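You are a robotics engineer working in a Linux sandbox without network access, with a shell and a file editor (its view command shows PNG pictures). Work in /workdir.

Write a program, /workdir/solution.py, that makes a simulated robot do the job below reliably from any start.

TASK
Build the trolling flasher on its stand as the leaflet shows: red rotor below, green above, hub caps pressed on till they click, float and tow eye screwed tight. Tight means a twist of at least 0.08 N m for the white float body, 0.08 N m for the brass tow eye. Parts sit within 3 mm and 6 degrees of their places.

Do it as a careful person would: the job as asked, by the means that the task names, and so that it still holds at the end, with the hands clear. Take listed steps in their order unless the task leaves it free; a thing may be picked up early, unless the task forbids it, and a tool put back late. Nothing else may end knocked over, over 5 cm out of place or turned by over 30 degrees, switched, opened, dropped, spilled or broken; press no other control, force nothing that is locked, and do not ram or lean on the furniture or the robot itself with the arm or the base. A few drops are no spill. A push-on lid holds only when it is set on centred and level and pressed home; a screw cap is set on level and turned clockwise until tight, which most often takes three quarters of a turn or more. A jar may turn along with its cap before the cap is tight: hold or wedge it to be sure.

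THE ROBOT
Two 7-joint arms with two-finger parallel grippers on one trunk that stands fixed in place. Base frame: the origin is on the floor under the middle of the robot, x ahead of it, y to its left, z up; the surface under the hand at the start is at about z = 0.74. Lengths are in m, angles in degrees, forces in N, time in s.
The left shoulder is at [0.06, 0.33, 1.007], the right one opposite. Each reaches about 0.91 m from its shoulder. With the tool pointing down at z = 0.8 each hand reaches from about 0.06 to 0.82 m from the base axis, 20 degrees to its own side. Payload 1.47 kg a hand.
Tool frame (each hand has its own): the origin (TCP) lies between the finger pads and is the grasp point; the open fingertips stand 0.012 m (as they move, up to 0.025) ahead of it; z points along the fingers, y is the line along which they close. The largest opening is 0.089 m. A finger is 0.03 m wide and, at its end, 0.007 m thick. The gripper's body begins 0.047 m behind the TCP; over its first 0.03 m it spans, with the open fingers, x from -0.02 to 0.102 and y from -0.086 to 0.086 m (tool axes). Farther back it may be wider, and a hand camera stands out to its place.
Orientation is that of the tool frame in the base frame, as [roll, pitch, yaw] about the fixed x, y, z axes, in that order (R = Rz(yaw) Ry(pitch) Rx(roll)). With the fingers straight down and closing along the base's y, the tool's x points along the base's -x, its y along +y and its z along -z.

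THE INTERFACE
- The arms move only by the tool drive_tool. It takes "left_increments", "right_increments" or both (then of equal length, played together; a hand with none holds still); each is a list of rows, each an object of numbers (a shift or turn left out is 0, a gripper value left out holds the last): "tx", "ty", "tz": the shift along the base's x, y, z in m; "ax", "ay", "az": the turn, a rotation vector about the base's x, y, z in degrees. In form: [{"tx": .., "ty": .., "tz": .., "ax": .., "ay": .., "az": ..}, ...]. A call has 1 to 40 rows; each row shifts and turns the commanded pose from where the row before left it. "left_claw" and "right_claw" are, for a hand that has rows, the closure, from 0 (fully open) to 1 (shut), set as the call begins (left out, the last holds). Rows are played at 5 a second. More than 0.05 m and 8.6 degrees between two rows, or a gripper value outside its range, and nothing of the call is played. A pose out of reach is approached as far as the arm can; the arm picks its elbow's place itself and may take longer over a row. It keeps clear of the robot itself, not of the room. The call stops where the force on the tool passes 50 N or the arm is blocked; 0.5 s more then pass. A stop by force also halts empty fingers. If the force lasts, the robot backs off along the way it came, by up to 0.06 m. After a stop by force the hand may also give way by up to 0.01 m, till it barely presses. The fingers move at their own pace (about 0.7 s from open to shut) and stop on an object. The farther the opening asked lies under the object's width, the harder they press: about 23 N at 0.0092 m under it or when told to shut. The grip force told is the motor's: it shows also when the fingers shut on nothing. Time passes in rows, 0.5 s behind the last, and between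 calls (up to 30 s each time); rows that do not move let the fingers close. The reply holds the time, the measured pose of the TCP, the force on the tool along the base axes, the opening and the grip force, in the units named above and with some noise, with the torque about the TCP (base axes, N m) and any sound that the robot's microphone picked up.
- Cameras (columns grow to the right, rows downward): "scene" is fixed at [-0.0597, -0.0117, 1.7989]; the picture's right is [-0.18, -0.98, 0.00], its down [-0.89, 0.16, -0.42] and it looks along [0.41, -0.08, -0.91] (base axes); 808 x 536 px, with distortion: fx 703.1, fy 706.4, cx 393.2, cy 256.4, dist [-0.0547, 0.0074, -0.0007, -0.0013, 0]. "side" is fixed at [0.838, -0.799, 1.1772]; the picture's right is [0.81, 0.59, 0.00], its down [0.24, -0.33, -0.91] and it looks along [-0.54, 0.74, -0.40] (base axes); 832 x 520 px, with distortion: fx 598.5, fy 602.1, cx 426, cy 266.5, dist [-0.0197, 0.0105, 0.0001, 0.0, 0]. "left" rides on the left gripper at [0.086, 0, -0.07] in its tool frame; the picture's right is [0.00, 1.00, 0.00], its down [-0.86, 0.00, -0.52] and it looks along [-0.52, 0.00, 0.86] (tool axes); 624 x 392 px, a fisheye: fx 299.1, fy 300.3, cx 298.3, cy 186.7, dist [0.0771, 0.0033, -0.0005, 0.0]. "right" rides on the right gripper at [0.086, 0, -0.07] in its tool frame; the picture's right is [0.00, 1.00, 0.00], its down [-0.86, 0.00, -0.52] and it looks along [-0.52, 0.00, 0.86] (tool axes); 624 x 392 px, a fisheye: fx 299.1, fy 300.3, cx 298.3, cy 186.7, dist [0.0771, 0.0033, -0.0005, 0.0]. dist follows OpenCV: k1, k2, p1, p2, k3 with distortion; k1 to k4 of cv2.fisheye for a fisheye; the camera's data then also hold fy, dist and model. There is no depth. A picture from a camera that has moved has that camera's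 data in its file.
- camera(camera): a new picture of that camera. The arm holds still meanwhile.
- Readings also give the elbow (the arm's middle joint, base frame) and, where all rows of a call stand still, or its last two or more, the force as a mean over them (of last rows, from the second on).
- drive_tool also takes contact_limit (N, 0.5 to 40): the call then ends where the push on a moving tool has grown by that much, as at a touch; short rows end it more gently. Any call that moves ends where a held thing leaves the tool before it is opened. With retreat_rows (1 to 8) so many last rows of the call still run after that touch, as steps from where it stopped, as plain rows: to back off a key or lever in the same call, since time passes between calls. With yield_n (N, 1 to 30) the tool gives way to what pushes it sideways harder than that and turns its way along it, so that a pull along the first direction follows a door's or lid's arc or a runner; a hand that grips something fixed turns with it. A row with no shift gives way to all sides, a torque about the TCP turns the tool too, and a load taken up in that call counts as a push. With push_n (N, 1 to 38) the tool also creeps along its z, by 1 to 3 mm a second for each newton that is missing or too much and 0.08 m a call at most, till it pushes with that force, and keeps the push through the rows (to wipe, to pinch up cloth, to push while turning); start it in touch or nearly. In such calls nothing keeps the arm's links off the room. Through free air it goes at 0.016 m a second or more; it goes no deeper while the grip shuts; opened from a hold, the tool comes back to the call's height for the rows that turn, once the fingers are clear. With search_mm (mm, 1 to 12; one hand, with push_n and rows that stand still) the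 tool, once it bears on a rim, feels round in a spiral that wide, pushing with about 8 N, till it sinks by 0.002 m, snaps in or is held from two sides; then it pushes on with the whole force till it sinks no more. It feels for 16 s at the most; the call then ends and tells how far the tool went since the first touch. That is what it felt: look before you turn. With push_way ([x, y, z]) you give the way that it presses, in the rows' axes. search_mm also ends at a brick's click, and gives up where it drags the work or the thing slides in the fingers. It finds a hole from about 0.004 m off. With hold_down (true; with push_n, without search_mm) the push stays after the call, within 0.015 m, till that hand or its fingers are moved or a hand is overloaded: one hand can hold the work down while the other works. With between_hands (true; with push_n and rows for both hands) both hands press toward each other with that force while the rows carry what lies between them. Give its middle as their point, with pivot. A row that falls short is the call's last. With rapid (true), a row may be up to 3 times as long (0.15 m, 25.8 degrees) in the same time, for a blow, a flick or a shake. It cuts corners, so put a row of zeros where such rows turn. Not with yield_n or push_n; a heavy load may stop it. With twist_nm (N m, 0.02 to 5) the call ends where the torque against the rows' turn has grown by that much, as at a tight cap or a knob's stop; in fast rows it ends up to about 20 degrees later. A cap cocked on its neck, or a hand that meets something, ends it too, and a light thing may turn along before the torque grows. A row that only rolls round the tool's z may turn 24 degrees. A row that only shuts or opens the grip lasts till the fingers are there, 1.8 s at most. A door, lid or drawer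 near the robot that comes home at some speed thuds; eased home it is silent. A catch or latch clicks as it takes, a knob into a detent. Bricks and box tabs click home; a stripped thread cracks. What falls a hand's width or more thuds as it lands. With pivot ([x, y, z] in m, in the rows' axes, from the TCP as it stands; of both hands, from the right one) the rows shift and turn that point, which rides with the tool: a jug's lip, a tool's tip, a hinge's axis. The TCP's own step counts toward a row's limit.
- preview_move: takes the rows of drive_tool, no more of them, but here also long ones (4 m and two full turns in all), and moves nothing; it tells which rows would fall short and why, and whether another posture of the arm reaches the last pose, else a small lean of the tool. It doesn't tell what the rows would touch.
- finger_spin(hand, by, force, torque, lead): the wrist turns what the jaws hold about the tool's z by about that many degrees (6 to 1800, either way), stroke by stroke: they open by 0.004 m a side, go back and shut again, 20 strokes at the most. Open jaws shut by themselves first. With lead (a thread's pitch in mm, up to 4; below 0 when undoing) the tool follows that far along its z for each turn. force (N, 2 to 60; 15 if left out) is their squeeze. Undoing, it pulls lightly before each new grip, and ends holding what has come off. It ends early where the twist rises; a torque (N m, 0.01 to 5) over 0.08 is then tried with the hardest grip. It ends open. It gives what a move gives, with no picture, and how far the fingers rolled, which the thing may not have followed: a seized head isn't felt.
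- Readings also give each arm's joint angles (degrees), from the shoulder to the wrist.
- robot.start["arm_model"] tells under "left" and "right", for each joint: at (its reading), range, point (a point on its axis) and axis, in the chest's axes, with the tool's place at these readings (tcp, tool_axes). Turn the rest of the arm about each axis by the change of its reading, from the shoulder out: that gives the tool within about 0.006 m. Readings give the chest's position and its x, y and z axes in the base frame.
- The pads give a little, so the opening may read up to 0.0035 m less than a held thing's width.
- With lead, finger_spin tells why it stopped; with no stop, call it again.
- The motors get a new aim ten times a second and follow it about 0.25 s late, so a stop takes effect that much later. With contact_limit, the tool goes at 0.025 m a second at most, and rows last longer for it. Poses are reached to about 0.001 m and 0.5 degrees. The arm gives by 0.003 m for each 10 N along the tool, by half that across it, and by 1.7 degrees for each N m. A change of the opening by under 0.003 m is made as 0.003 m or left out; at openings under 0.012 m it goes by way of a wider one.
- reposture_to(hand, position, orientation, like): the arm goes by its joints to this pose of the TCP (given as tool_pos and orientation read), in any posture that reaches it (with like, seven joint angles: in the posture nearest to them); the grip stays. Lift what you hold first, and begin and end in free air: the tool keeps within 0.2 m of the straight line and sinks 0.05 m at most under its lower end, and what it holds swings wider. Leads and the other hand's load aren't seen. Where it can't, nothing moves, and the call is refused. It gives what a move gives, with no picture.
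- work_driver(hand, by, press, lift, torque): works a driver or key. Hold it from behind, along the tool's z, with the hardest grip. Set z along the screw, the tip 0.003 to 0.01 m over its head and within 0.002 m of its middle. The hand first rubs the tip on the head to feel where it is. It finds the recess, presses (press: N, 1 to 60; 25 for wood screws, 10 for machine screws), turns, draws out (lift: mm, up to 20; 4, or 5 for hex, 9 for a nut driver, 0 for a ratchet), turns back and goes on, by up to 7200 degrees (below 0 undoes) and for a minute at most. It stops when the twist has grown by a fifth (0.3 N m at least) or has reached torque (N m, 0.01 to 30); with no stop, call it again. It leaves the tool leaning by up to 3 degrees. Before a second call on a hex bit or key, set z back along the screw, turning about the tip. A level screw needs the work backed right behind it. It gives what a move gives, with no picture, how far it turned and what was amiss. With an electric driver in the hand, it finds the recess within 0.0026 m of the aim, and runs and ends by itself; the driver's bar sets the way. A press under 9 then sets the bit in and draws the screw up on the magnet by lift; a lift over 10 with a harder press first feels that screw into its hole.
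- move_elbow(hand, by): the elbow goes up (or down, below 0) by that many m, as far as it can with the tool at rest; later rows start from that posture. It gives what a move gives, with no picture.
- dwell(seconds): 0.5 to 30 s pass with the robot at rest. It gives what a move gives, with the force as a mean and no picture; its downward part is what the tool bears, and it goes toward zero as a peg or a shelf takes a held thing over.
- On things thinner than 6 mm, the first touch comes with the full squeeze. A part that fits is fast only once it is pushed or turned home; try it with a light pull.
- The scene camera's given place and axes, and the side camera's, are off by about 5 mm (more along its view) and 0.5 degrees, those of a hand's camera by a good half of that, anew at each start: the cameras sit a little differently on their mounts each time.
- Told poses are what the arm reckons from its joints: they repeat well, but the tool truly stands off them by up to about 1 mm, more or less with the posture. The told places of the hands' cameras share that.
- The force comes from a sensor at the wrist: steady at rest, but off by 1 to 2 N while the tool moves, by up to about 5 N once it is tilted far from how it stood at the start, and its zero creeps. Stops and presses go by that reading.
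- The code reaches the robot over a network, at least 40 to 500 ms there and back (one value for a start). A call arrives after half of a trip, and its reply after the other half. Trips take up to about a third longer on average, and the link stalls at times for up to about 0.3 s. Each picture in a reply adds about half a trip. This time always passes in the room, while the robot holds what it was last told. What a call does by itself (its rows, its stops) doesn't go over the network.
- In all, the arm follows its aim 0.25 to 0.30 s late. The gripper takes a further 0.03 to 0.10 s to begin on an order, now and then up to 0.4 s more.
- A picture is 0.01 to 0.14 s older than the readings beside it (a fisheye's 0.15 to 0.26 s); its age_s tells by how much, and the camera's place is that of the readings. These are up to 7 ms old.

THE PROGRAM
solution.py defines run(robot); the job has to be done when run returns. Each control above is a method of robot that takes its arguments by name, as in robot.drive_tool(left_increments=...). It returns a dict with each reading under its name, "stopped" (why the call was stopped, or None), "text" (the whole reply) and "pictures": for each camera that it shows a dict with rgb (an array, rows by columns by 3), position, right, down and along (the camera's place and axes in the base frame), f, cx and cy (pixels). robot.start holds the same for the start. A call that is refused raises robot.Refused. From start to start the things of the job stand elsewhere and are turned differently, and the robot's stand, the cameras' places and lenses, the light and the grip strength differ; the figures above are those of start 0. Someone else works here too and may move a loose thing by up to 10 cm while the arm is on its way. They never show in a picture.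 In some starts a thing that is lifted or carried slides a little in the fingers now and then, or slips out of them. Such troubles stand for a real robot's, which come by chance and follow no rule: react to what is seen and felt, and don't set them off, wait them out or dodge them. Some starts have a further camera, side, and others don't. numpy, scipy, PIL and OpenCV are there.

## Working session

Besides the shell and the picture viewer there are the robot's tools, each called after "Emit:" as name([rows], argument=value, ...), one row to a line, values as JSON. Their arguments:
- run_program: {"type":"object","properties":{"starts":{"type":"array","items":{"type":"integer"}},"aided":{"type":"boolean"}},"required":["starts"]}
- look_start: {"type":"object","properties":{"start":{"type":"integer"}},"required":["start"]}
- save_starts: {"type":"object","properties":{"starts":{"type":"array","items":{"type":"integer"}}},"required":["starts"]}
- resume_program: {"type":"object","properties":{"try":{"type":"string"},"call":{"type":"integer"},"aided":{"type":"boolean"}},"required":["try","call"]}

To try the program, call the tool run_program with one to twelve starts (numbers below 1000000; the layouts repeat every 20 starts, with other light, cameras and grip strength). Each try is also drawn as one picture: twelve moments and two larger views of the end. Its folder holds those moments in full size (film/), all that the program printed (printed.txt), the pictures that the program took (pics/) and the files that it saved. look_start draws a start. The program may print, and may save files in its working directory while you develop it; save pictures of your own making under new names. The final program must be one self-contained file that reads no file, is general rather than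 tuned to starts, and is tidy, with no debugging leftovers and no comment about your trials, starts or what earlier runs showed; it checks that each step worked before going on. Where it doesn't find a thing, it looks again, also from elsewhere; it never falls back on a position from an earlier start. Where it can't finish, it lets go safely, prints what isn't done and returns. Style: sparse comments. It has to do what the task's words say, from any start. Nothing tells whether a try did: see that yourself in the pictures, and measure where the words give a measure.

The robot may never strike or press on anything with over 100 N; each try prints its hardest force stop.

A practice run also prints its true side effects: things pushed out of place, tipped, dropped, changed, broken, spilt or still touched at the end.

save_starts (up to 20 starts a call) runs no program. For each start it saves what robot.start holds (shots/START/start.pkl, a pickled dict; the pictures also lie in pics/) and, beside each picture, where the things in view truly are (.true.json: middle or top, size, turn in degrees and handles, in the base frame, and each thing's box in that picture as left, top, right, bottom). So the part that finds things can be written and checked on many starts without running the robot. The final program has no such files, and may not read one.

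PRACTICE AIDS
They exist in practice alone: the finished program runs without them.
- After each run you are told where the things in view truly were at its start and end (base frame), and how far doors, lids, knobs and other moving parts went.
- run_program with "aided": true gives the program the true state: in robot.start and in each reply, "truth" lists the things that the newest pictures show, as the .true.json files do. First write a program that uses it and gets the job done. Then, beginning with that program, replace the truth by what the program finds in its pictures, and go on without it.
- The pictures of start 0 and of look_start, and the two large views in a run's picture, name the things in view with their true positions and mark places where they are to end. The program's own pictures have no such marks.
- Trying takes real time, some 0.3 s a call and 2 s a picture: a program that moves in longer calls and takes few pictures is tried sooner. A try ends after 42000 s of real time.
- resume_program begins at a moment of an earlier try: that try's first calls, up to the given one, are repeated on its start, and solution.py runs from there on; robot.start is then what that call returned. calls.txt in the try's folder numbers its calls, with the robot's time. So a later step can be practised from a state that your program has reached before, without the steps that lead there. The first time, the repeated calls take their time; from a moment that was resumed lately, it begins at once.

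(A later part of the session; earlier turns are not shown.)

```bash
cd /workdir; cat src/i_hand.py src/h_arm.py
```

```text
OPEN = 88.9
STILL = [{}]


class Setback(Exception):
    """Something went wrong that another attempt may mend."""


class Lost(Setback):
    """Things no longer lie where they were seen."""


def line(A, B, step, degrees=6.0):
    far, turned_by = gap(A, B)
    count = max(1, math.ceil(max(far / step, turned_by / degrees) - 1e-6))
    return [between(A, B, (k + 1) / count) for k in range(count)]


def backed(T, distance):
    return shifted(T, -distance * T[:3, 2])


class Hand:
    """One arm with its gripper and camera. Openings are in mm."""

    def __init__(self, rig, name, chain):
        self.rig, self.name, self.chain = rig, name, chain
        self.side = 1 if name == 'left' else -1
        self.mount, self.cast, self.bias = MOUNT, 0.0, np.zeros(3)
        self.held = self.grip = self.width = self.sets = self.sent = None
        self.tried, self.since = [], 0

    def read(self, reply):
        R = Rotation.from_euler('xyz', reply[self.name + '_orientation'], degrees=True).as_matrix()
        self.told = pose(R, reply[self.name + '_tool_pos'])
        self.q = np.array(reply[self.name + '_joint angles'])
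        self.opening = reply[self.name + '_opening'] / MM
        self.force = np.array(reply[self.name + '_wrist_force'])
        self.moment = np.array(reply[self.name + '_moment'])

    @property
    def T(self):
        """The tool's pose, as its camera's data have it."""
        return shifted(self.told, self.bias)

    @property
    def order(self):
        """The pose that the arm has been told to keep. Rows count from here."""
        return shifted(self.sent, self.bias)

    @property
    def other(self):
        return self.rig.hands[OTHER[self.name]]

    @property
    def load(self):
        """The held part, as a list of (shape, pose in the tool frame)."""
        return [(self.held.shape, self.grip)] if self.held else []

    def stance(self, T=None, q=None, opening=None):
        return Stance(self.chain, self.T if T is None else T, self.q if q is None else q,
                      self.opening if opening is None else opening, self.load)

    def call(self, name, path, **arguments):
        """Makes a call that moves along the path. Returns why it was stopped, if it was."""
        stopped = self.rig.call(name, **arguments)['stopped'] or ''
        if stopped: note('stopped', self.name, stopped[:150], self.force, self.moment)
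        if "row's line" in stopped:
            fine = path[:1] + [S for A, B in itertools.pairwise(path) for S in line(A, B, 0.3 * MM, 0.3)]
            self.sent = shifted(min(fine, key=lambda S: np.dot(gap(S, self.T), (1 / MM, 1))), -self.bias)
        else:
            self.sent = self.told if stopped or 'push_n' in arguments else shifted(path[-1], -self.bias)
        for hand in (self, self.other):
            if hand.held and (hand.opening < min(hand.width / 3, 1) or hand is self and 'left the' in stopped):
                kind, hand.held = hand.held, None
                raise Lost(f'the {kind.name} slipped out of the fingers')
        return stopped

    def drive(self, poses, opening=None, rest=0, **options):
        """Goes through the poses. Returns why it was stopped, if it was."""
        poses = [self.order, *poses]
        rows = [dict(zip(('tx', 'ty', 'tz', 'ax', 'ay', 'az'), np.r_[B[:3, 3] - A[:3, 3], turn_of(B @ inv(A))].tolist()))
                for A, B in itertools.pairwise(poses)] + STILL * rest
        poses += poses[-1:] * rest
        if opening is not None:
            options[self.name + '_claw'] = float(np.clip(1 - opening / OPEN, 0, 1))
        for k in range(0, len(rows), 40):
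            stopped = self.call('drive_tool', poses[k:k + 41], **{self.name + '_increments': rows[k:k + 40]}, **options)
            if stopped:
                return stopped
        return ''

    def feel(self, goal, step, limit):
        """A straight move that ends at a touch. Tells whether there was one."""
        return bool(self.drive(line(self.order, goal, step), contact_limit=limit))

    def glide(self, goal):
        """A straight move through free air."""
        for leeway in (0.002, 0.006):
            if self.drive(line(self.order, goal, 0.025, 8)):
                break
            if gap(self.T, goal)[0] < leeway:
                return
            note('glide off', (self.T[:3, 3] - goal[:3, 3]) / MM, self.force)
            self.sent = self.told
        raise Lost(f'the {self.name} arm was held up')

    def jaws(self, opening):
        self.drive([], opening, rest=1)

    def let_go(self, opening=None):
        self.held = None
        self.jaws(opening or max(self.width, self.opening) + 2 * LEEWAY)

    def reposture(self, T, q):
        """Goes to the posture by the joints. Where the robot declines, rows take it along the same way."""
        angles = Rotation.from_matrix(T[:3, :3]).as_euler('xyz', degrees=True).tolist()
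        for share in (0.25, 0.33, 0.5, 1):
            try:
                stopped = self.call('reposture_to', [T], hand=self.name, position=(T[:3, 3] - self.bias).tolist(),
                                    orientation=angles, like=q.tolist())
                break
            except self.rig.robot.Refused:
                note('reposture refused', share, self.q, q)
                steps = np.linspace(self.q, self.q + share * (q - self.q), 8)
                poses = self.chain.forward(steps)[0]
                poses[:, :3, 3] += self.order[:3, 3] - poses[0, :3, 3]
                stopped = self.drive([S for A, B in itertools.pairwise(poses) for S in line(A, B, 0.025, 7)])
                if stopped:
                    break
        if np.abs(self.q - q).max() > 12: note('posture off', self.q, q)
        if stopped or gap(self.T, T)[0] > 0.01:
            self.sent = self.told
            raise Setback(f'the {self.name} arm was held up')

    def look(self):
        view = View(self.rig.robot.camera(camera=self.name)['pictures'][self.name], self.cast)
        view.tool = view.T @ inv(MOUNT)
        self.bias = view.tool[:3, 3] - self.told[:3, 3]
        view.T = view.tool @ self.mount
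        view.hands = gripper(view.tool, self.opening + 0.8)[:2] + gripper(self.other.T, self.other.opening + 0.8)
        return view

    def tune(self, views):
        """Learns the camera's place and colours from some of its views with open fingers, and corrects these."""
        self.mount, self.cast = calibrate(views, self.opening + 0.8), colour_cast([view.rgb for view in views])
        for view in views:
            view.T, view.cast = view.tool @ self.mount, self.cast
        return views


class Rig:
    def __init__(self, robot):
        self.robot, start = robot, robot.start
        chest = pose(Rotation.from_matrix(np.array(start['chest axes']).T).as_matrix(), start['chest position'])
        self.hands = {name: Hand(self, name, Chain(start['arm_model'][name], chest)) for name in HANDS}
        self.sounds = ''
        for hand in self.hands.values():
            hand.read(start)
            hand.sent = hand.told

    def call(self, name, **arguments):
        self.reply = reply = getattr(self.robot, name)(**arguments)
        self.sounds += str(reply.get('heard', ''))
        if 'heard' in reply: note('heard', reply['heard'])
        for hand in self.hands.values():
            hand.read(reply)
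        return reply


# --------------------------------------------------------- keeping clear

# Straight moves by which a hand gets into free air: back along its fingers, out to its own side, and up.
WAYS_OUT = np.array([(0, 0, 0), (0, 0, 3), (4, 0, 0), (0, 0, 7), (9, 0, 0), (0, 7, 2), (0, 0, 12), (8, 0, 8), (3, 13, 5),
                     (0, 0, 18)]) / 100
BALL_SIDES = unit([[0, 0, -1], [0.87, 0, -0.5], [0, 1, -0.1], [0.7, 0.7, -0.2], [0, -1, -0.3]])


def apart(these, those, reach):
    """Least distance between two lists of (shape, pose), up to `reach`."""
    if not those:
        return reach
    middles, radii = np.array([apply(T, s.middle) for s, T in those]), np.array([s.radius for s, _ in those])
    for shape, T in these:
        back = inv(T)
        outside = np.linalg.norm(np.maximum(np.abs(apply(back, middles) - shape.middle) - shape.half, 0), axis=1)
        for k in np.flatnonzero(outside < radii + reach):
            other, S = those[k][0], back @ those[k][1]
            reach = other.nearest(apply(inv(S), shape.vertices), shape.nearest(apply(S, other.cloud), reach))
    return reach


class Stance:
    """The room that an arm takes up, with its gripper and what that holds."""

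    def __init__(self, chain, T, q, opening, load=()):
        self.bodies = gripper(T, opening) + [(shape, T @ grip) for shape, grip in load]
        self.balls = chain.balls(q)


class Space:
    """What a hand has to keep clear of: the room, some bodies, and stances of the other arm."""

    def __init__(self, room, bodies, others=()):
        self.room, self.bodies, self.others = room, bodies, others

    def of_points(self, points, reach=0.004):
        flat = points.reshape(-1, 3)
        d, low, high = self.room.distance(flat), flat.min(0), flat.max(0)
        for shape, T in self.bodies:
            middle = apply(T, shape.middle)
            if norm(middle - np.clip(middle, low, high)) < shape.radius + reach:
                local = apply(inv(T), flat)
                near = (np.abs(local - shape.middle) < shape.half + reach).all(1)
                d[near] = np.minimum(d[near], shape.distance(local[near]))
        return d.reshape(points.shape[:-1])

    def of_bodies(self, bodies, reach):
        for shape, T in bodies:
            reach = min(reach, self.room.distance(apply(T, shape.cloud)).min())
        return apart(bodies, self.bodies, reach) if reach > -MM else reach

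    def of_arms(self, stance, reach):
        points = stance.balls[ARM_BALLS, None] + (BALL_RADII[ARM_BALLS, None, None] + 0.01) * BALL_SIDES
        reach = min(reach, self.room.above(points).min())
        for other in self.others:
            gaps = np.linalg.norm(stance.balls[:, None] - other.balls, axis=2) - BALL_RADII[:, None] - BALL_RADII
            reach = min(reach, gaps[ARM_BALLS[:, None] | ARM_BALLS].min())
        return reach

    def from_others(self, stance, reach):
        reach = self.of_arms(stance, reach)
        for other in self.others:
            reach = apart(stance.bodies, other.bodies, reach + 0.006) - 0.006 if reach > -MM else reach
        return reach

    def clearance(self, stance, reach=0.012):
        reach = self.from_others(stance, reach)
        return self.of_bodies(stance.bodies, reach) if reach > -MM else reach

    def open_spots(self):
        """The places on the table or a tray, one for each hand, with the most level room round them."""
        middle = self.room.stand[:3, 3]
        spots = middle + box(np.arange(-0.25, 0.1, 0.015), np.arange(-0.45, 0.46, 0.015), (0, 0.012))
        spots = spots[(spots[:, 0] > 0.28) & (np.abs(spots[:, 1] - middle[1]) > 0.13)]
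        level, room = np.ones(len(spots), bool), -0.06 * np.linalg.norm(spots - middle, axis=1)
        for radius in np.arange(0.01, 0.085, 0.01):
            ring = spots[level, None] + lathe((radius, 0.006), sides=20)
            level[level] = ((np.abs(self.of_points(ring, 0.007) - 0.006) < MM) & self.room.allows(ring)).all(1)
            room += 0.01 * level
            if not level.any():
                break
        return [spots[np.where((spots[:, 1] > middle[1]) == left, room, -1).argmax()] for left in (True, False)]

    def route(self, hand, goal):
        """Legs to the goal: (pose, None) for a straight move, (pose, joint angles) for a move by the joints."""
        ends = hand.T, goal
        ways = np.array([[shifted(backed(T, back), [0, out * hand.side, up]) for back, out, up in WAYS_OUT] for T in ends])
        qs, costs = (a.reshape(2, len(WAYS_OUT), -1) for a in hand.chain.solve(ways.reshape(-1, 4, 4)))
        usable = np.isfinite(costs[..., 0]) & (np.abs(qs - qs[:, :1]).max(2) < 60)
        if not usable[1, 0]:
            return None
        qs[0], usable[0, 0] = hand.q + qs[0] - qs[0, 0], True
        margins = [self.clearance(hand.stance(T, q)) for T, q in zip(ends, qs[:, 0])]
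        if margins[1] < MM:
            return None

        def straight(P, Q, q, margin):
            return all(self.clearance(hand.stance(T, q)) > margin for T in line(P, Q, 0.012))

        @functools.cache
        def leads_out(end, k):
            return (self.clearance(hand.stance(ways[end, k], qs[end, k])) > 0.01
                    and straight(ends[end], ways[end, k], qs[end, k], min(margins[end], 0.005) - MM))

        def swung(qa, qb):
            count = int(np.abs((qb - qa) * [1, 1, 1, 1, 0.6, 0.6, 0.4]).max() / 2.5) + 3
            steps = np.linspace(qa, qb, count)
            poses = hand.chain.forward(steps)[0]
            points = poses[:, :3, 3]
            stray = np.linalg.norm(points - np.linspace(points[0], points[-1], count), axis=1).max()
            if stray > 0.18 or points[:, 2].min() < points[[0, -1], 2].min() - 0.04:
                return False
            order = np.argsort(np.arange(1, count - 1) * 0.618 % 1) + 1
            return all(self.clearance(hand.stance(poses[k], steps[k])) > 0.009 for k in order)

        far, turned_by = gap(*ends)
        if far < 0.3 * MM and turned_by < 0.3:
            return []
        if (far < 0.08 and turned_by < 30 and np.abs(hand.q - qs[1, 0]).max() < 45
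                and straight(*ends, qs[1, 0], min(margins) - 2 * MM)):
            return [(goal, None)]
        detours = np.where(usable, np.linalg.norm(WAYS_OUT, axis=1) + 0.06 * WAYS_OUT.any(1), np.inf)
        for a, b in sorted(itertools.product(*map(np.flatnonzero, usable)), key=lambda k: detours[0, k[0]] + detours[1, k[1]]):
            if leads_out(0, a) and leads_out(1, b) and swung(qs[0, a], qs[1, b]):
                return [(ways[0, a], None)] * bool(a) + [(ways[1, b], qs[1, b])] + [(goal, None)] * bool(b)
        return None

# -------------------------------------------------------------------- arms

HOME = np.array([0, 0, 0, 110, 0, 70, 0.0])
DOWN = np.diag([-1.0, 1.0, -1.0])


def lean_and_yaw(R):
    """Splits tool orientations into a lean from straight down (rotation vector) and a yaw."""
    z = R[..., 2]
    axis = np.cross(-Z, z)
    lean = unit(axis + 1e-9 * X) * np.degrees(np.arctan2(np.linalg.norm(axis, axis=-1), -z[..., 2]))[..., None]
    upright = Rotation.from_rotvec(-lean, degrees=True).as_matrix() @ R @ DOWN
    return lean, np.degrees(np.arctan2(upright[..., 1, 0], upright[..., 0, 0]))


class Chain:
    """Kinematics of one arm, for many postures at once."""

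    def __init__(self, model, chest):
        self.at, self.range = np.array(model['at']), np.array(model['range'])
        self.axes = unit(np.array(model['axis'])) @ chest[:3, :3].T
        self.points = apply(chest, np.array(model['point']))
        self.tool = chest @ pose(Rotation.from_matrix(np.array(model['tool_axes']).T).as_matrix(), model['tcp'])
        self.skew = np.array([np.cross(np.eye(3), a) for a in self.axes])
        self.shoulder = self.points[0]
        T, _, axes = self.forward(HOME[None])
        self.home_azimuth = heading(T[0, :3, 3] - self.shoulder)
        self.home_yaw = lean_and_yaw(T[0, :3, :3])[1]
        self.sense = np.sign(axes[0, [0, 6], 2])

    def forward(self, q):
        a = np.radians(q - self.at)[..., None, None]
        turns = np.eye(3) + np.sin(a) * self.skew + (1 - np.cos(a)) * (self.skew @ self.skew)
        R, p = np.broadcast_to(np.eye(3), (len(q), 3, 3)), np.zeros((len(q), 3))
        points, axes = np.empty((len(q), 7, 3)), np.empty((len(q), 7, 3))
        for i in range(7):
            points[:, i], axes[:, i] = R @ self.points[i] + p, R @ self.axes[i]
            R = R @ turns[:, i]
            p = points[:, i] - R @ self.points[i]
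        T = np.zeros((len(q), 4, 4))
        T[:, :3, :3], T[:, :3, 3], T[:, 3, 3] = R @ self.tool[:3, :3], R @ self.tool[:3, 3] + p, 1
        return T, points, axes

    def azimuth(self, T):
        wrist = T[..., :3, 3] - 0.22 * T[..., :3, 2] - self.shoulder
        return np.degrees(np.arctan2(wrist[..., 1], wrist[..., 0]))

    def roll(self, T):
        """Yaw of the tool from the middle of the wrist's range."""
        return wrap(lean_and_yaw(T[..., :3, :3])[1] - self.home_yaw - self.azimuth(T) + self.home_azimuth)

    def descend(self, q, goals):
        pull = np.array([0, 0, 2e-5, 0, 3e-6, 0, 0])
        for _ in range(18):
            T, points, axes = self.forward(q)
            miss = np.c_[goals[:, :3, 3] - T[:, :3, 3],
                         0.2 * Rotation.from_matrix(goals[:, :3, :3] @ T[:, :3, :3].transpose(0, 2, 1)).as_rotvec()]
            J = np.concatenate([np.cross(axes, T[:, None, :3, 3] - points), 0.2 * axes], 2)
            H = J @ J.transpose(0, 2, 1) + np.diag(pull + 1e-4)
            step = np.linalg.solve(H, J @ miss[..., None] - (10 * pull * np.radians(q))[..., None])[..., 0]
            q = q + np.degrees(step) * np.minimum(1, 0.5 / (np.abs(step).max(1, keepdims=True) + 1e-9))
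            q = np.c_[np.clip(q, *self.range.T)[:, :6], wrap(q[:, 6])]
        room = np.minimum(q - self.range[:, 0], self.range[:, 1] - q)
        cost = 2 * (np.maximum(0, 1 - room / [45, 45, 45, 25, 45, 45, 45]) ** 2).sum(1) + (q[:, 4] / 110) ** 2
        cost += 0.4 * np.maximum(0, 1 - np.abs(q[:, 5]) / 25) + np.maximum(0, 1 - q[:, 3] / 60) ** 2 * 8
        bad = (np.linalg.norm(miss, axis=1) > 0.005) | (room.min(1) < 9) | (q[:, 3] < 30)
        return q, np.where(bad, np.inf, cost)

    def solve(self, goals):
        """Elbow-up postures for the tool poses, and a cost for each (infinite where out of reach)."""
        seed = np.tile(HOME, (len(goals), 1))
        seed[:, 0] = self.sense[0] * wrap(self.azimuth(goals) - self.home_azimuth)
        seed[:, 6] = self.sense[1] * self.roll(goals)
        q, cost = self.descend(seed, goals)
        twisted = np.flatnonzero(np.abs(q[:, 4]) > 90)
        if len(twisted):
            seed = q[twisted] * [1, 1, 1, 1, 1, -1, 1] - np.sign(q[twisted, 4:5]) * [0, 0, 0, 0, 180, 0, 180]
            other, other_cost = self.descend(seed, goals[twisted])
            better = other_cost < cost[twisted]
            q[twisted[better]], cost[twisted[better]] = other[better], other_cost[better]
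        return q, cost

    def posture(self, T):
        q, cost = self.solve(T[None])
        return q[0] if np.isfinite(cost[0]) else None

    def balls(self, q):
        """Middles of the balls (of BALL_RADII) that stand for the arm and its gripper."""
        (T,), (p,), (axes,) = self.forward(q[None])
        forearm = axes[4] * np.sign(axes[4] @ (p[4] - p[3]))
        return np.vstack([(p[1] + p[2]) / 2, p[2], p[3], p[4] - np.outer([0.32, 0.24, 0.16, 0.08, 0], forearm),
                          apply(T, [[0, 0, -0.25], [0, 0, -0.17], [0, 0, -0.08], [0, 0, -0.01], [0.086, 0, -0.075]])])


BALL_RADII = np.array([70, 80, 85, 70, 65, 65, 70, 70, 55, 50, 90, 50, 30]) * MM
ARM_BALLS = np.arange(len(BALL_RADII)) < 8
```

```bash
cd /workdir; cat src/j_plan.py src/k_tower.py
```

```text
# ------------------------------------------------------------------ grasps

# Room (mm a side) between pads and part before a grip, and on letting go.
GAPE, LEEWAY = 2.5, 2.5
STANDOFF, LIFT = 0.05, 0.022


def face(x=(0, 0), y=(0, 0), z=(0, 0)):
    return box(*[np.linspace(a, b, int((b - a) / 1.2) + 1) for a, b in (x, y, z)])


def pinches(kind):
    """Ways to squeeze a part: closing direction, width, points between the pads, step between grasps, and a cost.

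    The part can be set on from those that cost less than 0.5.
    """
    if kind.sort == 'keel':
        return [(Y, 12, face(x=(-18, 18), z=(0, 32)), 4, 0), (X, 36, face(y=(-6, 6), z=(0, 32)), 4, 0.3),
                (X, 5, face(z=(34, 86)), 5, 1), (Y, 5, face(z=(34, 86)), 5, 1)]
    if kind.sort == 'bead':
        return [(Y, 14.8, face(z=(1.5, 10.5)), 2, 0), (Z, 12, lathe((5, 6), sides=12), 3, 0.7)]
    if kind.sort == 'hub':
        return [(turn(Z * a) @ Y, *pinch) for a in range(0, 90, 15)
                for pinch in ((15, face(z=(11.5, 24)), 3, 0), (56, face(z=(0, 11.5)), 3, 0.3))]
    if kind.sort == 'cap':
        return [(Y, 17.4, face(z=(1.5, 10.3)), 1.5, 0), (Y, 47, face(z=(-2, 3.5)), 3, 1)]
    if kind.sort == 'float':
        return [(Y, 5, face(z=(46, 110)), 6, 0), (Y, 30, face(z=(15, 35)), 4, 0.5), (Y, 16, face(z=(0, 7.4)), 3, 0.7)]
    if kind.sort == 'eye':
        return [(Y, 4, face(x=(-10, 10), z=(13, 28)), 3, 0),
                (X, 26, face(y=(-2, 2), z=(13, 19)), 3, 1), (Z, 29.7, face(x=(-6, 6), y=(-2, 2), z=(14.85, 14.85)), 3, 1.2),
                *[(turn(Z * a) @ X, 14, face(z=(0, 7.5)), 1.5, 0.5) for a in range(0, 180, 30)]]
    pitch = turn(X * (30 if kind.colour == RED else -30))
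    return [(Y, 12, face(x=(-7.5, 11), z=(0, 11)), 2, 0),
            (pitch @ Z, 1, face(x=(22, 62), y=(-12, 12))[::3] @ pitch.T + [0, 0, 5.5], 6, 0.7),
            (Y, 8, face(x=(-4, 4), z=(-9, 0)), 3, 0.5), (X, 8, face(y=(-4, 4), z=(-9, 0)), 3, 0.5)]


def pad_places(faces, cloud, width, step):
    """Where the pads' ends may lie (x and z of the tool's axes, in which the points are given), with a cost for each."""
    reach = int((np.ptp(faces[:, 0]) / 2 + 13) / step)
    x = (faces[:, 0].min() + faces[:, 0].max()) / 2 + step * np.arange(-reach, reach + 1)
    z = np.arange(faces[:, 2].min() + 3.5, faces[:, 2].max() + 3.7 + step, min(step * 0.7, 4))
    grid = len(z), len(x)
    x, z = (a.reshape(-1, 1) for a in np.meshgrid(x, z))
    weight = np.clip(np.minimum(14.7 - np.abs(faces[:, 0] - x), 19.4 - np.abs(faces[:, 2] - z + 20.6)) / 2.5, 0, 1)
    share = weight / (weight.sum(1, keepdims=True) + 1e-9)
    middle = share @ faces
    spread = np.sqrt(np.maximum(share @ (faces ** 2).sum(1) - (middle ** 2).sum(1), 0)) * weight.max(1)
    out, aside, ahead = np.abs(cloud[:, 1] - faces[0, 1]) - width / 2, np.abs(cloud[:, 0] - x), cloud[:, 2] - z
    finger = np.maximum(np.maximum(aside - 15, ahead), out - GAPE - np.where(ahead < -9, 14, 7.2))
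    palm = np.maximum(aside - 32, ahead + finger_tip(width) + 47) - 3
    spare = np.minimum(np.where(out > 0.4, finger, 9), palm).min(1)
    cost = 2.5 / (spread + 0.01) + 0.015 * np.abs(middle[:, 0] - x[:, 0]) + 0.25 * np.maximum(0, 3 - spare)
    cost = np.where((spread > 1.3) & (spare > 1), cost, 99).reshape(grid)
    shallower = np.minimum.accumulate(np.vstack([np.full(grid[1], 99), cost[:-1]]))
    return np.c_[x, z, cost.ravel()][(cost < shallower - 0.02).ravel()]


class Grasps:
    """Poses of the tool in a part's frame. Those of one family differ only by a shift."""

    def __init__(self, rows):
        self.T, self.width, self.cost, self.sets, family = (np.array(column) for column in zip(*rows))
        _, self.first, self.family = np.unique(family, return_index=True, return_inverse=True)

    def fingers(self, gape):
        """Points on the fingers' ends, in the part's frame."""
        x, side, out, z = np.array([*itertools.product((-14, 0, 14), (-1, 1), (0, 7.2 + gape), (0,)),
                                    *itertools.product((-15, 15), (-1, 1), (5,), (-9, -20))]).T
        tips = np.array([finger_tip(w) for w in self.width])[:, None]
        local = np.stack(np.broadcast_arrays(x, side * (self.width[:, None] / 2 + out), tips + z), -1) * MM
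        return local @ self.T[:, :3, :3].transpose(0, 2, 1) + self.T[:, None, :3, 3]


@functools.cache
def grasps_of(kind):
    cloud = np.vstack([kind.shape.cloud, kind.shape.edge[kind.shape.sharp]]) / MM
    rows, families = [], itertools.count(0, 2)
    for closing, width, faces, step, extra in pinches(kind):
        for a in range(0, 360, 10 if kind.sort == 'vane' and not extra else 15):
            R = turn(closing * a) @ frame(closing, -Z if abs(closing[2]) < 0.8 else X)[:3, :3]
            family, y = next(families), faces[0] @ R[:, 1]
            for x, z, cost in pad_places(faces @ R, cloud @ R, width, step):
                T = pose(R, R @ [x, y, z - finger_tip(width)] * MM)
                straight = a == 0 and abs(x) < 0.1
                sets = extra < 0.5 and (straight or kind.sort not in ('cap', 'float', 'eye'))
                rows += [(T @ pose(turn(Z * 180 * k)), width, cost + extra, sets, family + k) for k in (0, 1)]
    return Grasps(rows)


def rough_grasps(kind, T):
    """Grasps from above on whatever sticks out farthest. They only serve to move a part into the open."""
    rows = []
    for yaw in range(0, 360, 10):
        R = (inv(T) @ pointing_down(yaw, Z))[:3, :3]
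        cloud, core = kind.shape.cloud @ R / MM, kind.core @ R / MM
        for x, tip in itertools.product(core[0] + np.arange(-16, 17, 4), cloud[:, 2].max() - np.array([1.2, 3, 6, 13.5])):
            inside = cloud[(np.abs(cloud[:, 0] - x) < 15) & (cloud[:, 2] < tip)]
            if len(inside) > 5 and cloud[:, 2].min() > tip - 60:
                low, high = inside[:, 1].min(), inside[:, 1].max()
                these, those = (inside[np.abs(inside[:, 1] - y) < 1][:, ::2] for y in (low, high))
                askew = np.linalg.norm(these[:, None] - those, axis=2).min() / (high - low + 1)
                if askew < 0.5 and high - low < 70:
                    G = pose(R, R @ [x, (low + high) / 2, tip - finger_tip(high - low)] * MM)
                    rim = min(min(tip - side[:, 1].min(), 15 - np.abs(side[:, 0] - x).min()) for side in (these, those))
                    lever = abs((these[:, 0].mean() + those[:, 0].mean()) / 2 - core[0])
                    rows.append((G, high - low, 8 * askew + 5 / (rim + 0.5) + lever / 10, False, yaw))
    return Grasps(rows) if rows else grasps_of(kind)


def rests(kind, up, spots, drop, space):
    """Free poses of a part that hangs with `up` upward a little over the spots."""
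    turns = [turn(Z * yaw) @ swing(up, Z) for yaw in range(0, 360, 30)]
    height = drop - ((kind.shape.vertices - kind.shape.middle) @ up).min()
    poses = [pose(R, spot + Z * height - R @ kind.shape.middle) for spot in spots for R in turns]
    return np.array([T for T in poses if space.of_bodies([(kind.shape, T)], 0.002) > 0.5 * MM])


def twins(kind, T):
    """The poses in which a part looks just as it does in this one."""
    poses = [T @ pose(turn(Z * a)) for a in range(0, 360, kind.spin or 15)]
    if kind.sort == 'bead':
        poses += [S @ pose(turn(X * 180), Z * 12 * MM) for S in poses]
    return np.array(poses)


def unspun(kind, T, before):
    """A round part's new pose, without the turn about its axis that no picture can show."""
    return T if kind.spin else pose(swing(before[:3, 2], T[:3, 2]) @ before[:3, :3], T[:3, 3])


def cheapest(bounds, exact, tries=400):
    """The best of exact(i), a tuple that begins with a cost no less than bounds[i], or None."""
    best = None
    for i in np.argsort(bounds, kind='stable')[:tries]:
        if bounds[i] >= (best[0] - 0.15 if best else np.inf):
            break
        found = exact(i)
        if found and (not best or found[0] < best[0]):
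            best = found
    return best


def crowding(clear):
    return np.where(clear > 0.7 * MM, 0.35 * np.maximum(0, 3.5 - clear / MM), np.inf)


class Holds:
    """How well a hand can take a part at one of some places, or set it on there, with each grasp."""

    def __init__(self, hand, grasps, places, space, setting):
        self.hand, self.grasps, self.places, self.space, self.setting = hand, grasps, places, space, setting
        self.gape = LEEWAY if setting else GAPE
        tools = places[:, None] @ grasps.T[grasps.first]
        lean = np.degrees(np.arccos(np.clip(-tools[..., 2, 2], -1, 1)))
        tried = (lean < 78) & (np.bincount(grasps.family, grasps.sets) >= setting)
        self.q, cost = np.zeros((*lean.shape, 7)), np.full(lean.shape, np.inf)
        if tried.any():
            self.q[tried], cost[tried] = hand.chain.solve(tools[tried])
        cost += 6 * np.maximum(0, (space.room.stand[1, 3] - tools[..., 1, 3] + 0.2 * tools[..., 1, 2]) * hand.side)
        for T in () if setting else hand.tried:
            cost += 1.2 * ((tools[..., :3, :3] * T[:3, :3]).sum((2, 3)) > 2.85)
        self.loose = np.where(grasps.sets >= setting, (cost + (lean / 50) ** 2)[:, grasps.family], np.inf)
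        self.bounds, self.fingers = self.loose.copy(), grasps.fingers(self.gape)
        for bounds, T in zip(self.bounds, places):
            ok = np.isfinite(bounds)
            if ok.any():
                bounds[ok] += crowding(space.of_points(apply(T, self.fingers[ok])).min(1))
        self.bound, self.known = self.bounds.min(0), {}

    def check(self, place, g):
        T, q = self.places[place] @ self.grasps.T[g], self.q[place, self.grasps.family[g]]
        opening = self.grasps.width[g] + 2 * self.gape
        near = self.space.of_bodies(gripper(T, self.grasps.width[g])[:1], 0.004)
        way = Z if self.setting else -T[:3, 2]
        for shift in (0 * Z, 0.012 * way, 0.028 * way, STANDOFF * way, LIFT * Z):
            if near > 0.7 * MM:
                stance = Stance(self.hand.chain, shifted(T, shift), q, opening)
                near = min(near, self.space.of_bodies(stance.bodies[1:], 0.008) - 0.003,
                           self.space.of_arms(stance, 0.004), self.space.of_bodies(stance.bodies[:1], 0.004))
        if near > 0.7 * MM and self.hand.chain.posture(shifted(T, STANDOFF * way)) is not None:
            return max(self.bounds[place, g], self.loose[place, g] + crowding(near)), self.places[place]

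    def exact(self, g):
        """Cost and place for one grasp, or None."""
        if g not in self.known:
            self.known[g] = cheapest(self.bounds[:, g], lambda place: self.check(place, g))
        return self.known[g]


def taking_over(G, width, ends, only=None):
    """Cost and grasp for a hand that takes a part over from the grasp G and then sets it on."""
    grasps, giver = ends.grasps, gripper(G, width + 2 * LEEWAY)
    spread = np.degrees(np.arccos(np.clip(grasps.T[:, :3, 2] @ G[:3, 2], -1, 1)))
    loose = np.where((spread > 55) & (spread < 145), grasps.cost + ((spread - 90) / 45) ** 2, np.inf)
    bounds = loose + ends.bound
    ok = np.flatnonzero(np.isfinite(bounds))
    if len(ok):
        points = apply(inv(G), ends.fingers[ok].reshape(-1, 3))
        bounds[ok] += crowding(giver[0][0].distance(points).reshape(len(ok), -1).min(1) - MM)

    def exact(g):
        near, opening = 0.005, grasps.width[g] + 2 * GAPE
        for a, b in ((0, 0), (0.012, 0), (0, 0.012), (0.03, 0), (0, 0.03)):
            if near > 1.7 * MM:
                these, those = gripper(backed(G, a), width + 2 * LEEWAY), gripper(backed(grasps.T[g], b), opening)
                near = min(apart(these[:1], those[:1], near), apart(these[1:], those, 0.009) - 0.004,
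                           apart(these[:1], those[1:], 0.009) - 0.004)
        end = near > 1.7 * MM and ends.exact(g)
        return end and (max(bounds[g], loose[g] + end[0] + crowding(near - MM)), g)

    return cheapest(bounds, exact, 25) if only is None else exact(only) or None


# Who takes a part with which grasp, the part's pose for that, and what for: to 'set' it on, 'pass' it on or 'move' it.
Pick = collections.namedtuple('Pick', 'cost hand grasps g place purpose')


def plan_pick(starts, purpose, bounds, onward, limit=np.inf):
    """The cheapest Pick, or None. onward(hand, g) costs what follows, at no less than bounds(hand)."""
    best = None
    for hand, start in starts.items():
        def exact(g):
            first = start.exact(g)
            last = first and onward(hand, g)
            return last and Pick(start.grasps.cost[g] + first[0] + last[0], hand, start.grasps, g, first[1], purpose)

        least = start.grasps.cost + start.bound + bounds(hand)
        found = cheapest(np.where(least < limit, least, np.inf), exact)
        if found and found.cost < limit:
            best, limit = found, found.cost
    return best


def plan_fetch(starts, ends):
    """How to pick a part up so that this hand, or after it the other, can set it on."""
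    def passed(hand, g):
        found = taking_over(ends[hand].grasps.T[g], ends[hand].grasps.width[g], ends[hand.other])
        return found and (found[0] + 2,)

    direct = plan_pick(starts, 'set', lambda hand: ends[hand].bound, lambda hand, g: ends[hand].exact(g))
    return plan_pick(starts, 'pass', lambda hand: (ends[hand].grasps.cost + ends[hand.other].bound).min() + 2.6, passed,
                     direct.cost if direct else np.inf) or direct


def plan_meeting(giver, G, width, space):
    """Where in the air the other hand can take the giver's part with the grasp G: the part's pose, or None."""
    taker, own = giver.other, inv(giver.grip)
    local = frame(own[:3, 2] - G[:3, 2], own[:3, 2] + G[:3, 2], (own[:3, 3] + G[:3, 3]) / 2)
    across, centre = -Y * giver.side, space.room.stand[:3, 3]
    places, bounds = [], []
    for x, y, z, yaw, pitch in itertools.product((-0.1, 0), (-0.24, -0.16, 0.16, 0.24), (0.09, 0.14, 0.2, 0.27),
                                                 (-30, 0, 30), (-25, 0)):
        spot = np.array([np.mean([T[0, 3] for _, T in space.room.trays]) + 0.03 + x, centre[1] + y, TABLE + z])
        R = turn(Z * yaw) @ turn(Y * pitch)
        places.append(frame(R @ across, R @ -Z, spot) @ inv(local))
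        bounds.append(5 * z + 2 * norm(spot - giver.T[:3, 3]))
    places = np.array(places)
    (qa, first), (qb, second) = giver.chain.solve(places @ own), taker.chain.solve(places @ G)

    def exact(i):
        held = giver.stance(places[i] @ own, qa[i])
        stances = [held, Stance(giver.chain, backed(places[i] @ own, STANDOFF), qa[i], giver.opening + 2 * LEEWAY),
                   Stance(taker.chain, places[i] @ G, qb[i], width + 2 * GAPE),
                   Stance(taker.chain, backed(places[i] @ G, STANDOFF), qb[i], OPEN)]
        if (all(space.clearance(stance, 0.02) > 0.018 for stance in stances)
                and Space(space.room, [], [held]).of_arms(stances[2], 0.01) > 0.005):
            return bounds[i], places[i]

    bounds = bounds + first + second
    found = cheapest(bounds, exact)
    return found and found[1]


def outlooks():
    """Tool poses whose camera looks at the origin, each with the camera's direction from there and a cost."""
    rows = []
    for yaw, rise, far, roll, off in itertools.product(range(0, 360, 15), (12, 22, 35, 50, 65), (0.15, 0.18, 0.22, 0.28),
                                                       (-50, 0, 50), (-20, -5, 10)):
        R = turn(Z * yaw) @ turn(Y * rise)
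        T = frame(R @ Z, R @ X, R @ X * -far) @ pose(turn(Z * roll) @ turn(X * off)) @ inv(MOUNT)
        rows.append((T, R @ -X, (far - 0.15) * 14 + (angle(T[:3, 2], -Z) / 75) ** 2))
    return [np.array(column) for column in zip(*rows)]


OUTLOOKS, OUTLOOK_SIDES, OUTLOOK_COSTS = outlooks()
OUTERMOST = np.vstack([box((-15, 15), (-50, 50), (12,)), box((0,), (-80, 80), (-45,)), box((-22, 32), (-53, 53), (-47, -110)),
                       box((-57, 104), (0,), (-85,))]) * MM


def plan_look(hand, points, space, bodies, banned=(), side=None, apart_by=80, rise=40):
    """A pose from which the hand's camera shows the points past the bodies, from `apart_by` degrees off a side."""
    centre = points.mean(0)
    poses = np.concatenate([OUTLOOKS, [shifted(hand.T, -centre)]])
    poses[:, :3, 3] += centre
    camera = hand.T @ MOUNT
    far, aim = norm(camera[:3, 3] - centre), angle(camera[:3, 2], centre - camera[:3, 3])
    sides = np.vstack([OUTLOOK_SIDES, unit(camera[:3, 3] - centre)])
    bounds = np.r_[OUTLOOK_COSTS, (far - 0.15) * 14 if aim < 24 else np.inf]
    bounds += ((np.degrees(np.arcsin(sides[:, 2])) - rise) / 35) ** 2
    if side is not None:
        bounds += ((np.degrees(np.arccos(np.clip(sides @ unit(side), -1, 1))) - apart_by) / (0.45 * apart_by)) ** 2
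    bounds += 12 * np.maximum(0, 0.1 - (poses[:, :3, 3] - 0.1 * poses[:, :3, 2] - space.room.stand[:3, 3])[:, 1] * hand.side)
    bounds += np.abs(hand.chain.roll(poses) - hand.chain.roll(hand.T)) / 300
    for T in banned:
        bounds[(np.linalg.norm(poses[:, :3, 3] - T[:3, 3], axis=1) < 0.04) & (poses[:, :3, 2] @ T[:3, 2] > 0.93)] = np.inf
    tried = np.flatnonzero(bounds < bounds.min() + 6)
    around = Space(space.room, space.bodies + [body for other in space.others for body in other.bodies[1:]])
    corners = OUTERMOST @ poses[tried, :3, :3].transpose(0, 2, 1) + poses[tried, None, :3, 3]
    bounds[tried[around.of_points(corners, 0.02).min(1) < 0.018]] = np.inf
    bounds += 2 * np.maximum(0, poses[:, :2, 2] @ unit(hand.chain.shoulder - centre)[:2])
    tried = np.argsort(bounds)[:300]
    q, cost = hand.chain.solve(poses[tried])

    def exact(i):
        T = poses[tried[i]]
        eye = apply(T, MOUNT[:3, 3])
        if space.clearance(hand.stance(T, q[i], OPEN), 0.014) > 0.012:
            hidden = np.any([shape.hides(apply(inv(S), eye), apply(inv(S), points), -4 * MM)
                             for shape, S in bodies + gripper(T, OPEN)[:1]], 0)
            return bounds[tried[i]] + cost[i] + 3 * hidden.mean(), T

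    found = cheapest(bounds[tried] + cost, exact, 150)
    return found and found[1]


# --------------------------------------------------------------- the tower

# The leaflet's order, with the height (mm) of each part's seat above the table.
STEPS = [('keel', 16), ('bead', 48), ('red hub', 60), *[('red vane', 72)] * 4, ('red cap', 84.5), ('float', 96.7),
         ('bead', 140.7), ('green hub', 152.7), *[('green vane', 164.7)] * 4, ('green cap', 177.2), ('bead', 187.6), ('eye', 201.2)]
KEEL_ROD = Shape([(vertices / MM, colour) for vertices, colour in KEEL.solids[1:]])


def bodies_of(things):
    return [(thing.shape, thing.T) for thing in things]


class Tower:
    """What has been built on the stand so far."""

    def __init__(self, room):
        self.room, self.parts = room, []

    @property
    def wanted(self):
        return KINDS[STEPS[len(self.parts)][0]]

    def needs(self, kind):
        return sum(name == kind.name for name, _ in STEPS[len(self.parts):])

    def last(self, *sorts):
        return next((part for part in reversed(self.parts) if part.kind.sort in sorts), None)

    def seats(self):
        """The poses in which the next part is at home."""
        if self.wanted.sort != 'vane':
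            seat = shifted(self.room.stand, Z * STEPS[len(self.parts)][1] * MM)
            step = self.wanted.spin if self.wanted.sort in ('keel', 'hub') else 15
            return np.array([seat @ pose(turn(Z * a)) for a in range(0, 360, step)])
        holes = [T @ pose(None, [HOLE_RADIUS, 0, 0.012]) for T in twins(self.last('hub').kind, self.last('hub').T)]
        return np.array([T for T in holes if all(gap(T, part.T)[0] > 0.005 for part in self.parts)])

    def top(self):
        """The height at which the next part begins to go in."""
        if self.wanted.sort in ('keel', 'vane'):
            return self.seats()[0, 2, 3] + (0.016 if self.wanted.sort == 'keel' else 0.01)
        shaft = self.last('keel', 'float')
        return apply(shaft.T, shaft.shape.vertices)[:, 2].max()

    def entry(self):
        return self.top() - self.seats()[0, 2, 3]

    def touches(self, point):
        return any(part.shape.distance(apply(inv(part.T), point[None]))[0] < 3 * MM for part in self.parts)

    def spins(self):
        return any(part.kind.sort == 'hub' for part in self.head())

    def head(self):
        """The topmost parts that turn as one."""
        base = self.last('float') or self.last('hub') or self.last('keel')
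        return self.parts[self.parts.index(base):] if base else []

    def landmark(self, F):
        """The shape, in the frame F, by which the next seat is found, and the bodies that only stand in the way."""
        head = self.head()
        if not head:
            return joined([(STAND, inv(F) @ self.room.stand)]), self.room.trays
        bodies = bodies_of(head) + [(KEEL_ROD, self.parts[0].T)] * (head[0].kind.sort == 'hub')
        rest = [part for part in self.parts[1:] if part not in head]
        return joined([(shape, inv(F) @ T) for shape, T in bodies]), bodies_of(rest) + [(STAND, self.room.stand)]

    def move(self, D):
        for part in self.parts:
            part.T = D @ part.T
        self.room.stand = D @ self.room.stand

    def follow(self, D):
        """Takes over how a sighting found the top of the tower shifted, and its rotor spun."""
        centre = np.r_[self.room.stand[:2, 3], self.parts[-1].T[2, 3] if self.parts else TABLE]
        for part in self.head() if self.spins() else ():
            part.T = turned(part.T, turn(Z * heading(D[:3, 0])), centre)
        self.move(pose(None, (apply(D, centre) - centre) * [1, 1, 0]))


def sits(kind, T, seat):
    """Whether a part in this pose is at home on the seat."""
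    if kind.sort == 'bead' and T[2, 2] < 0:
        T = twins(kind, T)[-1]
    x, y, z = apply(inv(seat), T[:3, 3])
    askew = gap(T, seat)[1] if kind.sort in ('keel', 'vane') else angle(T[:3, 2], seat[:3, 2])
    return abs(z) < 2.5 * MM and math.hypot(x, y) < 3.5 * MM and askew < 6
```

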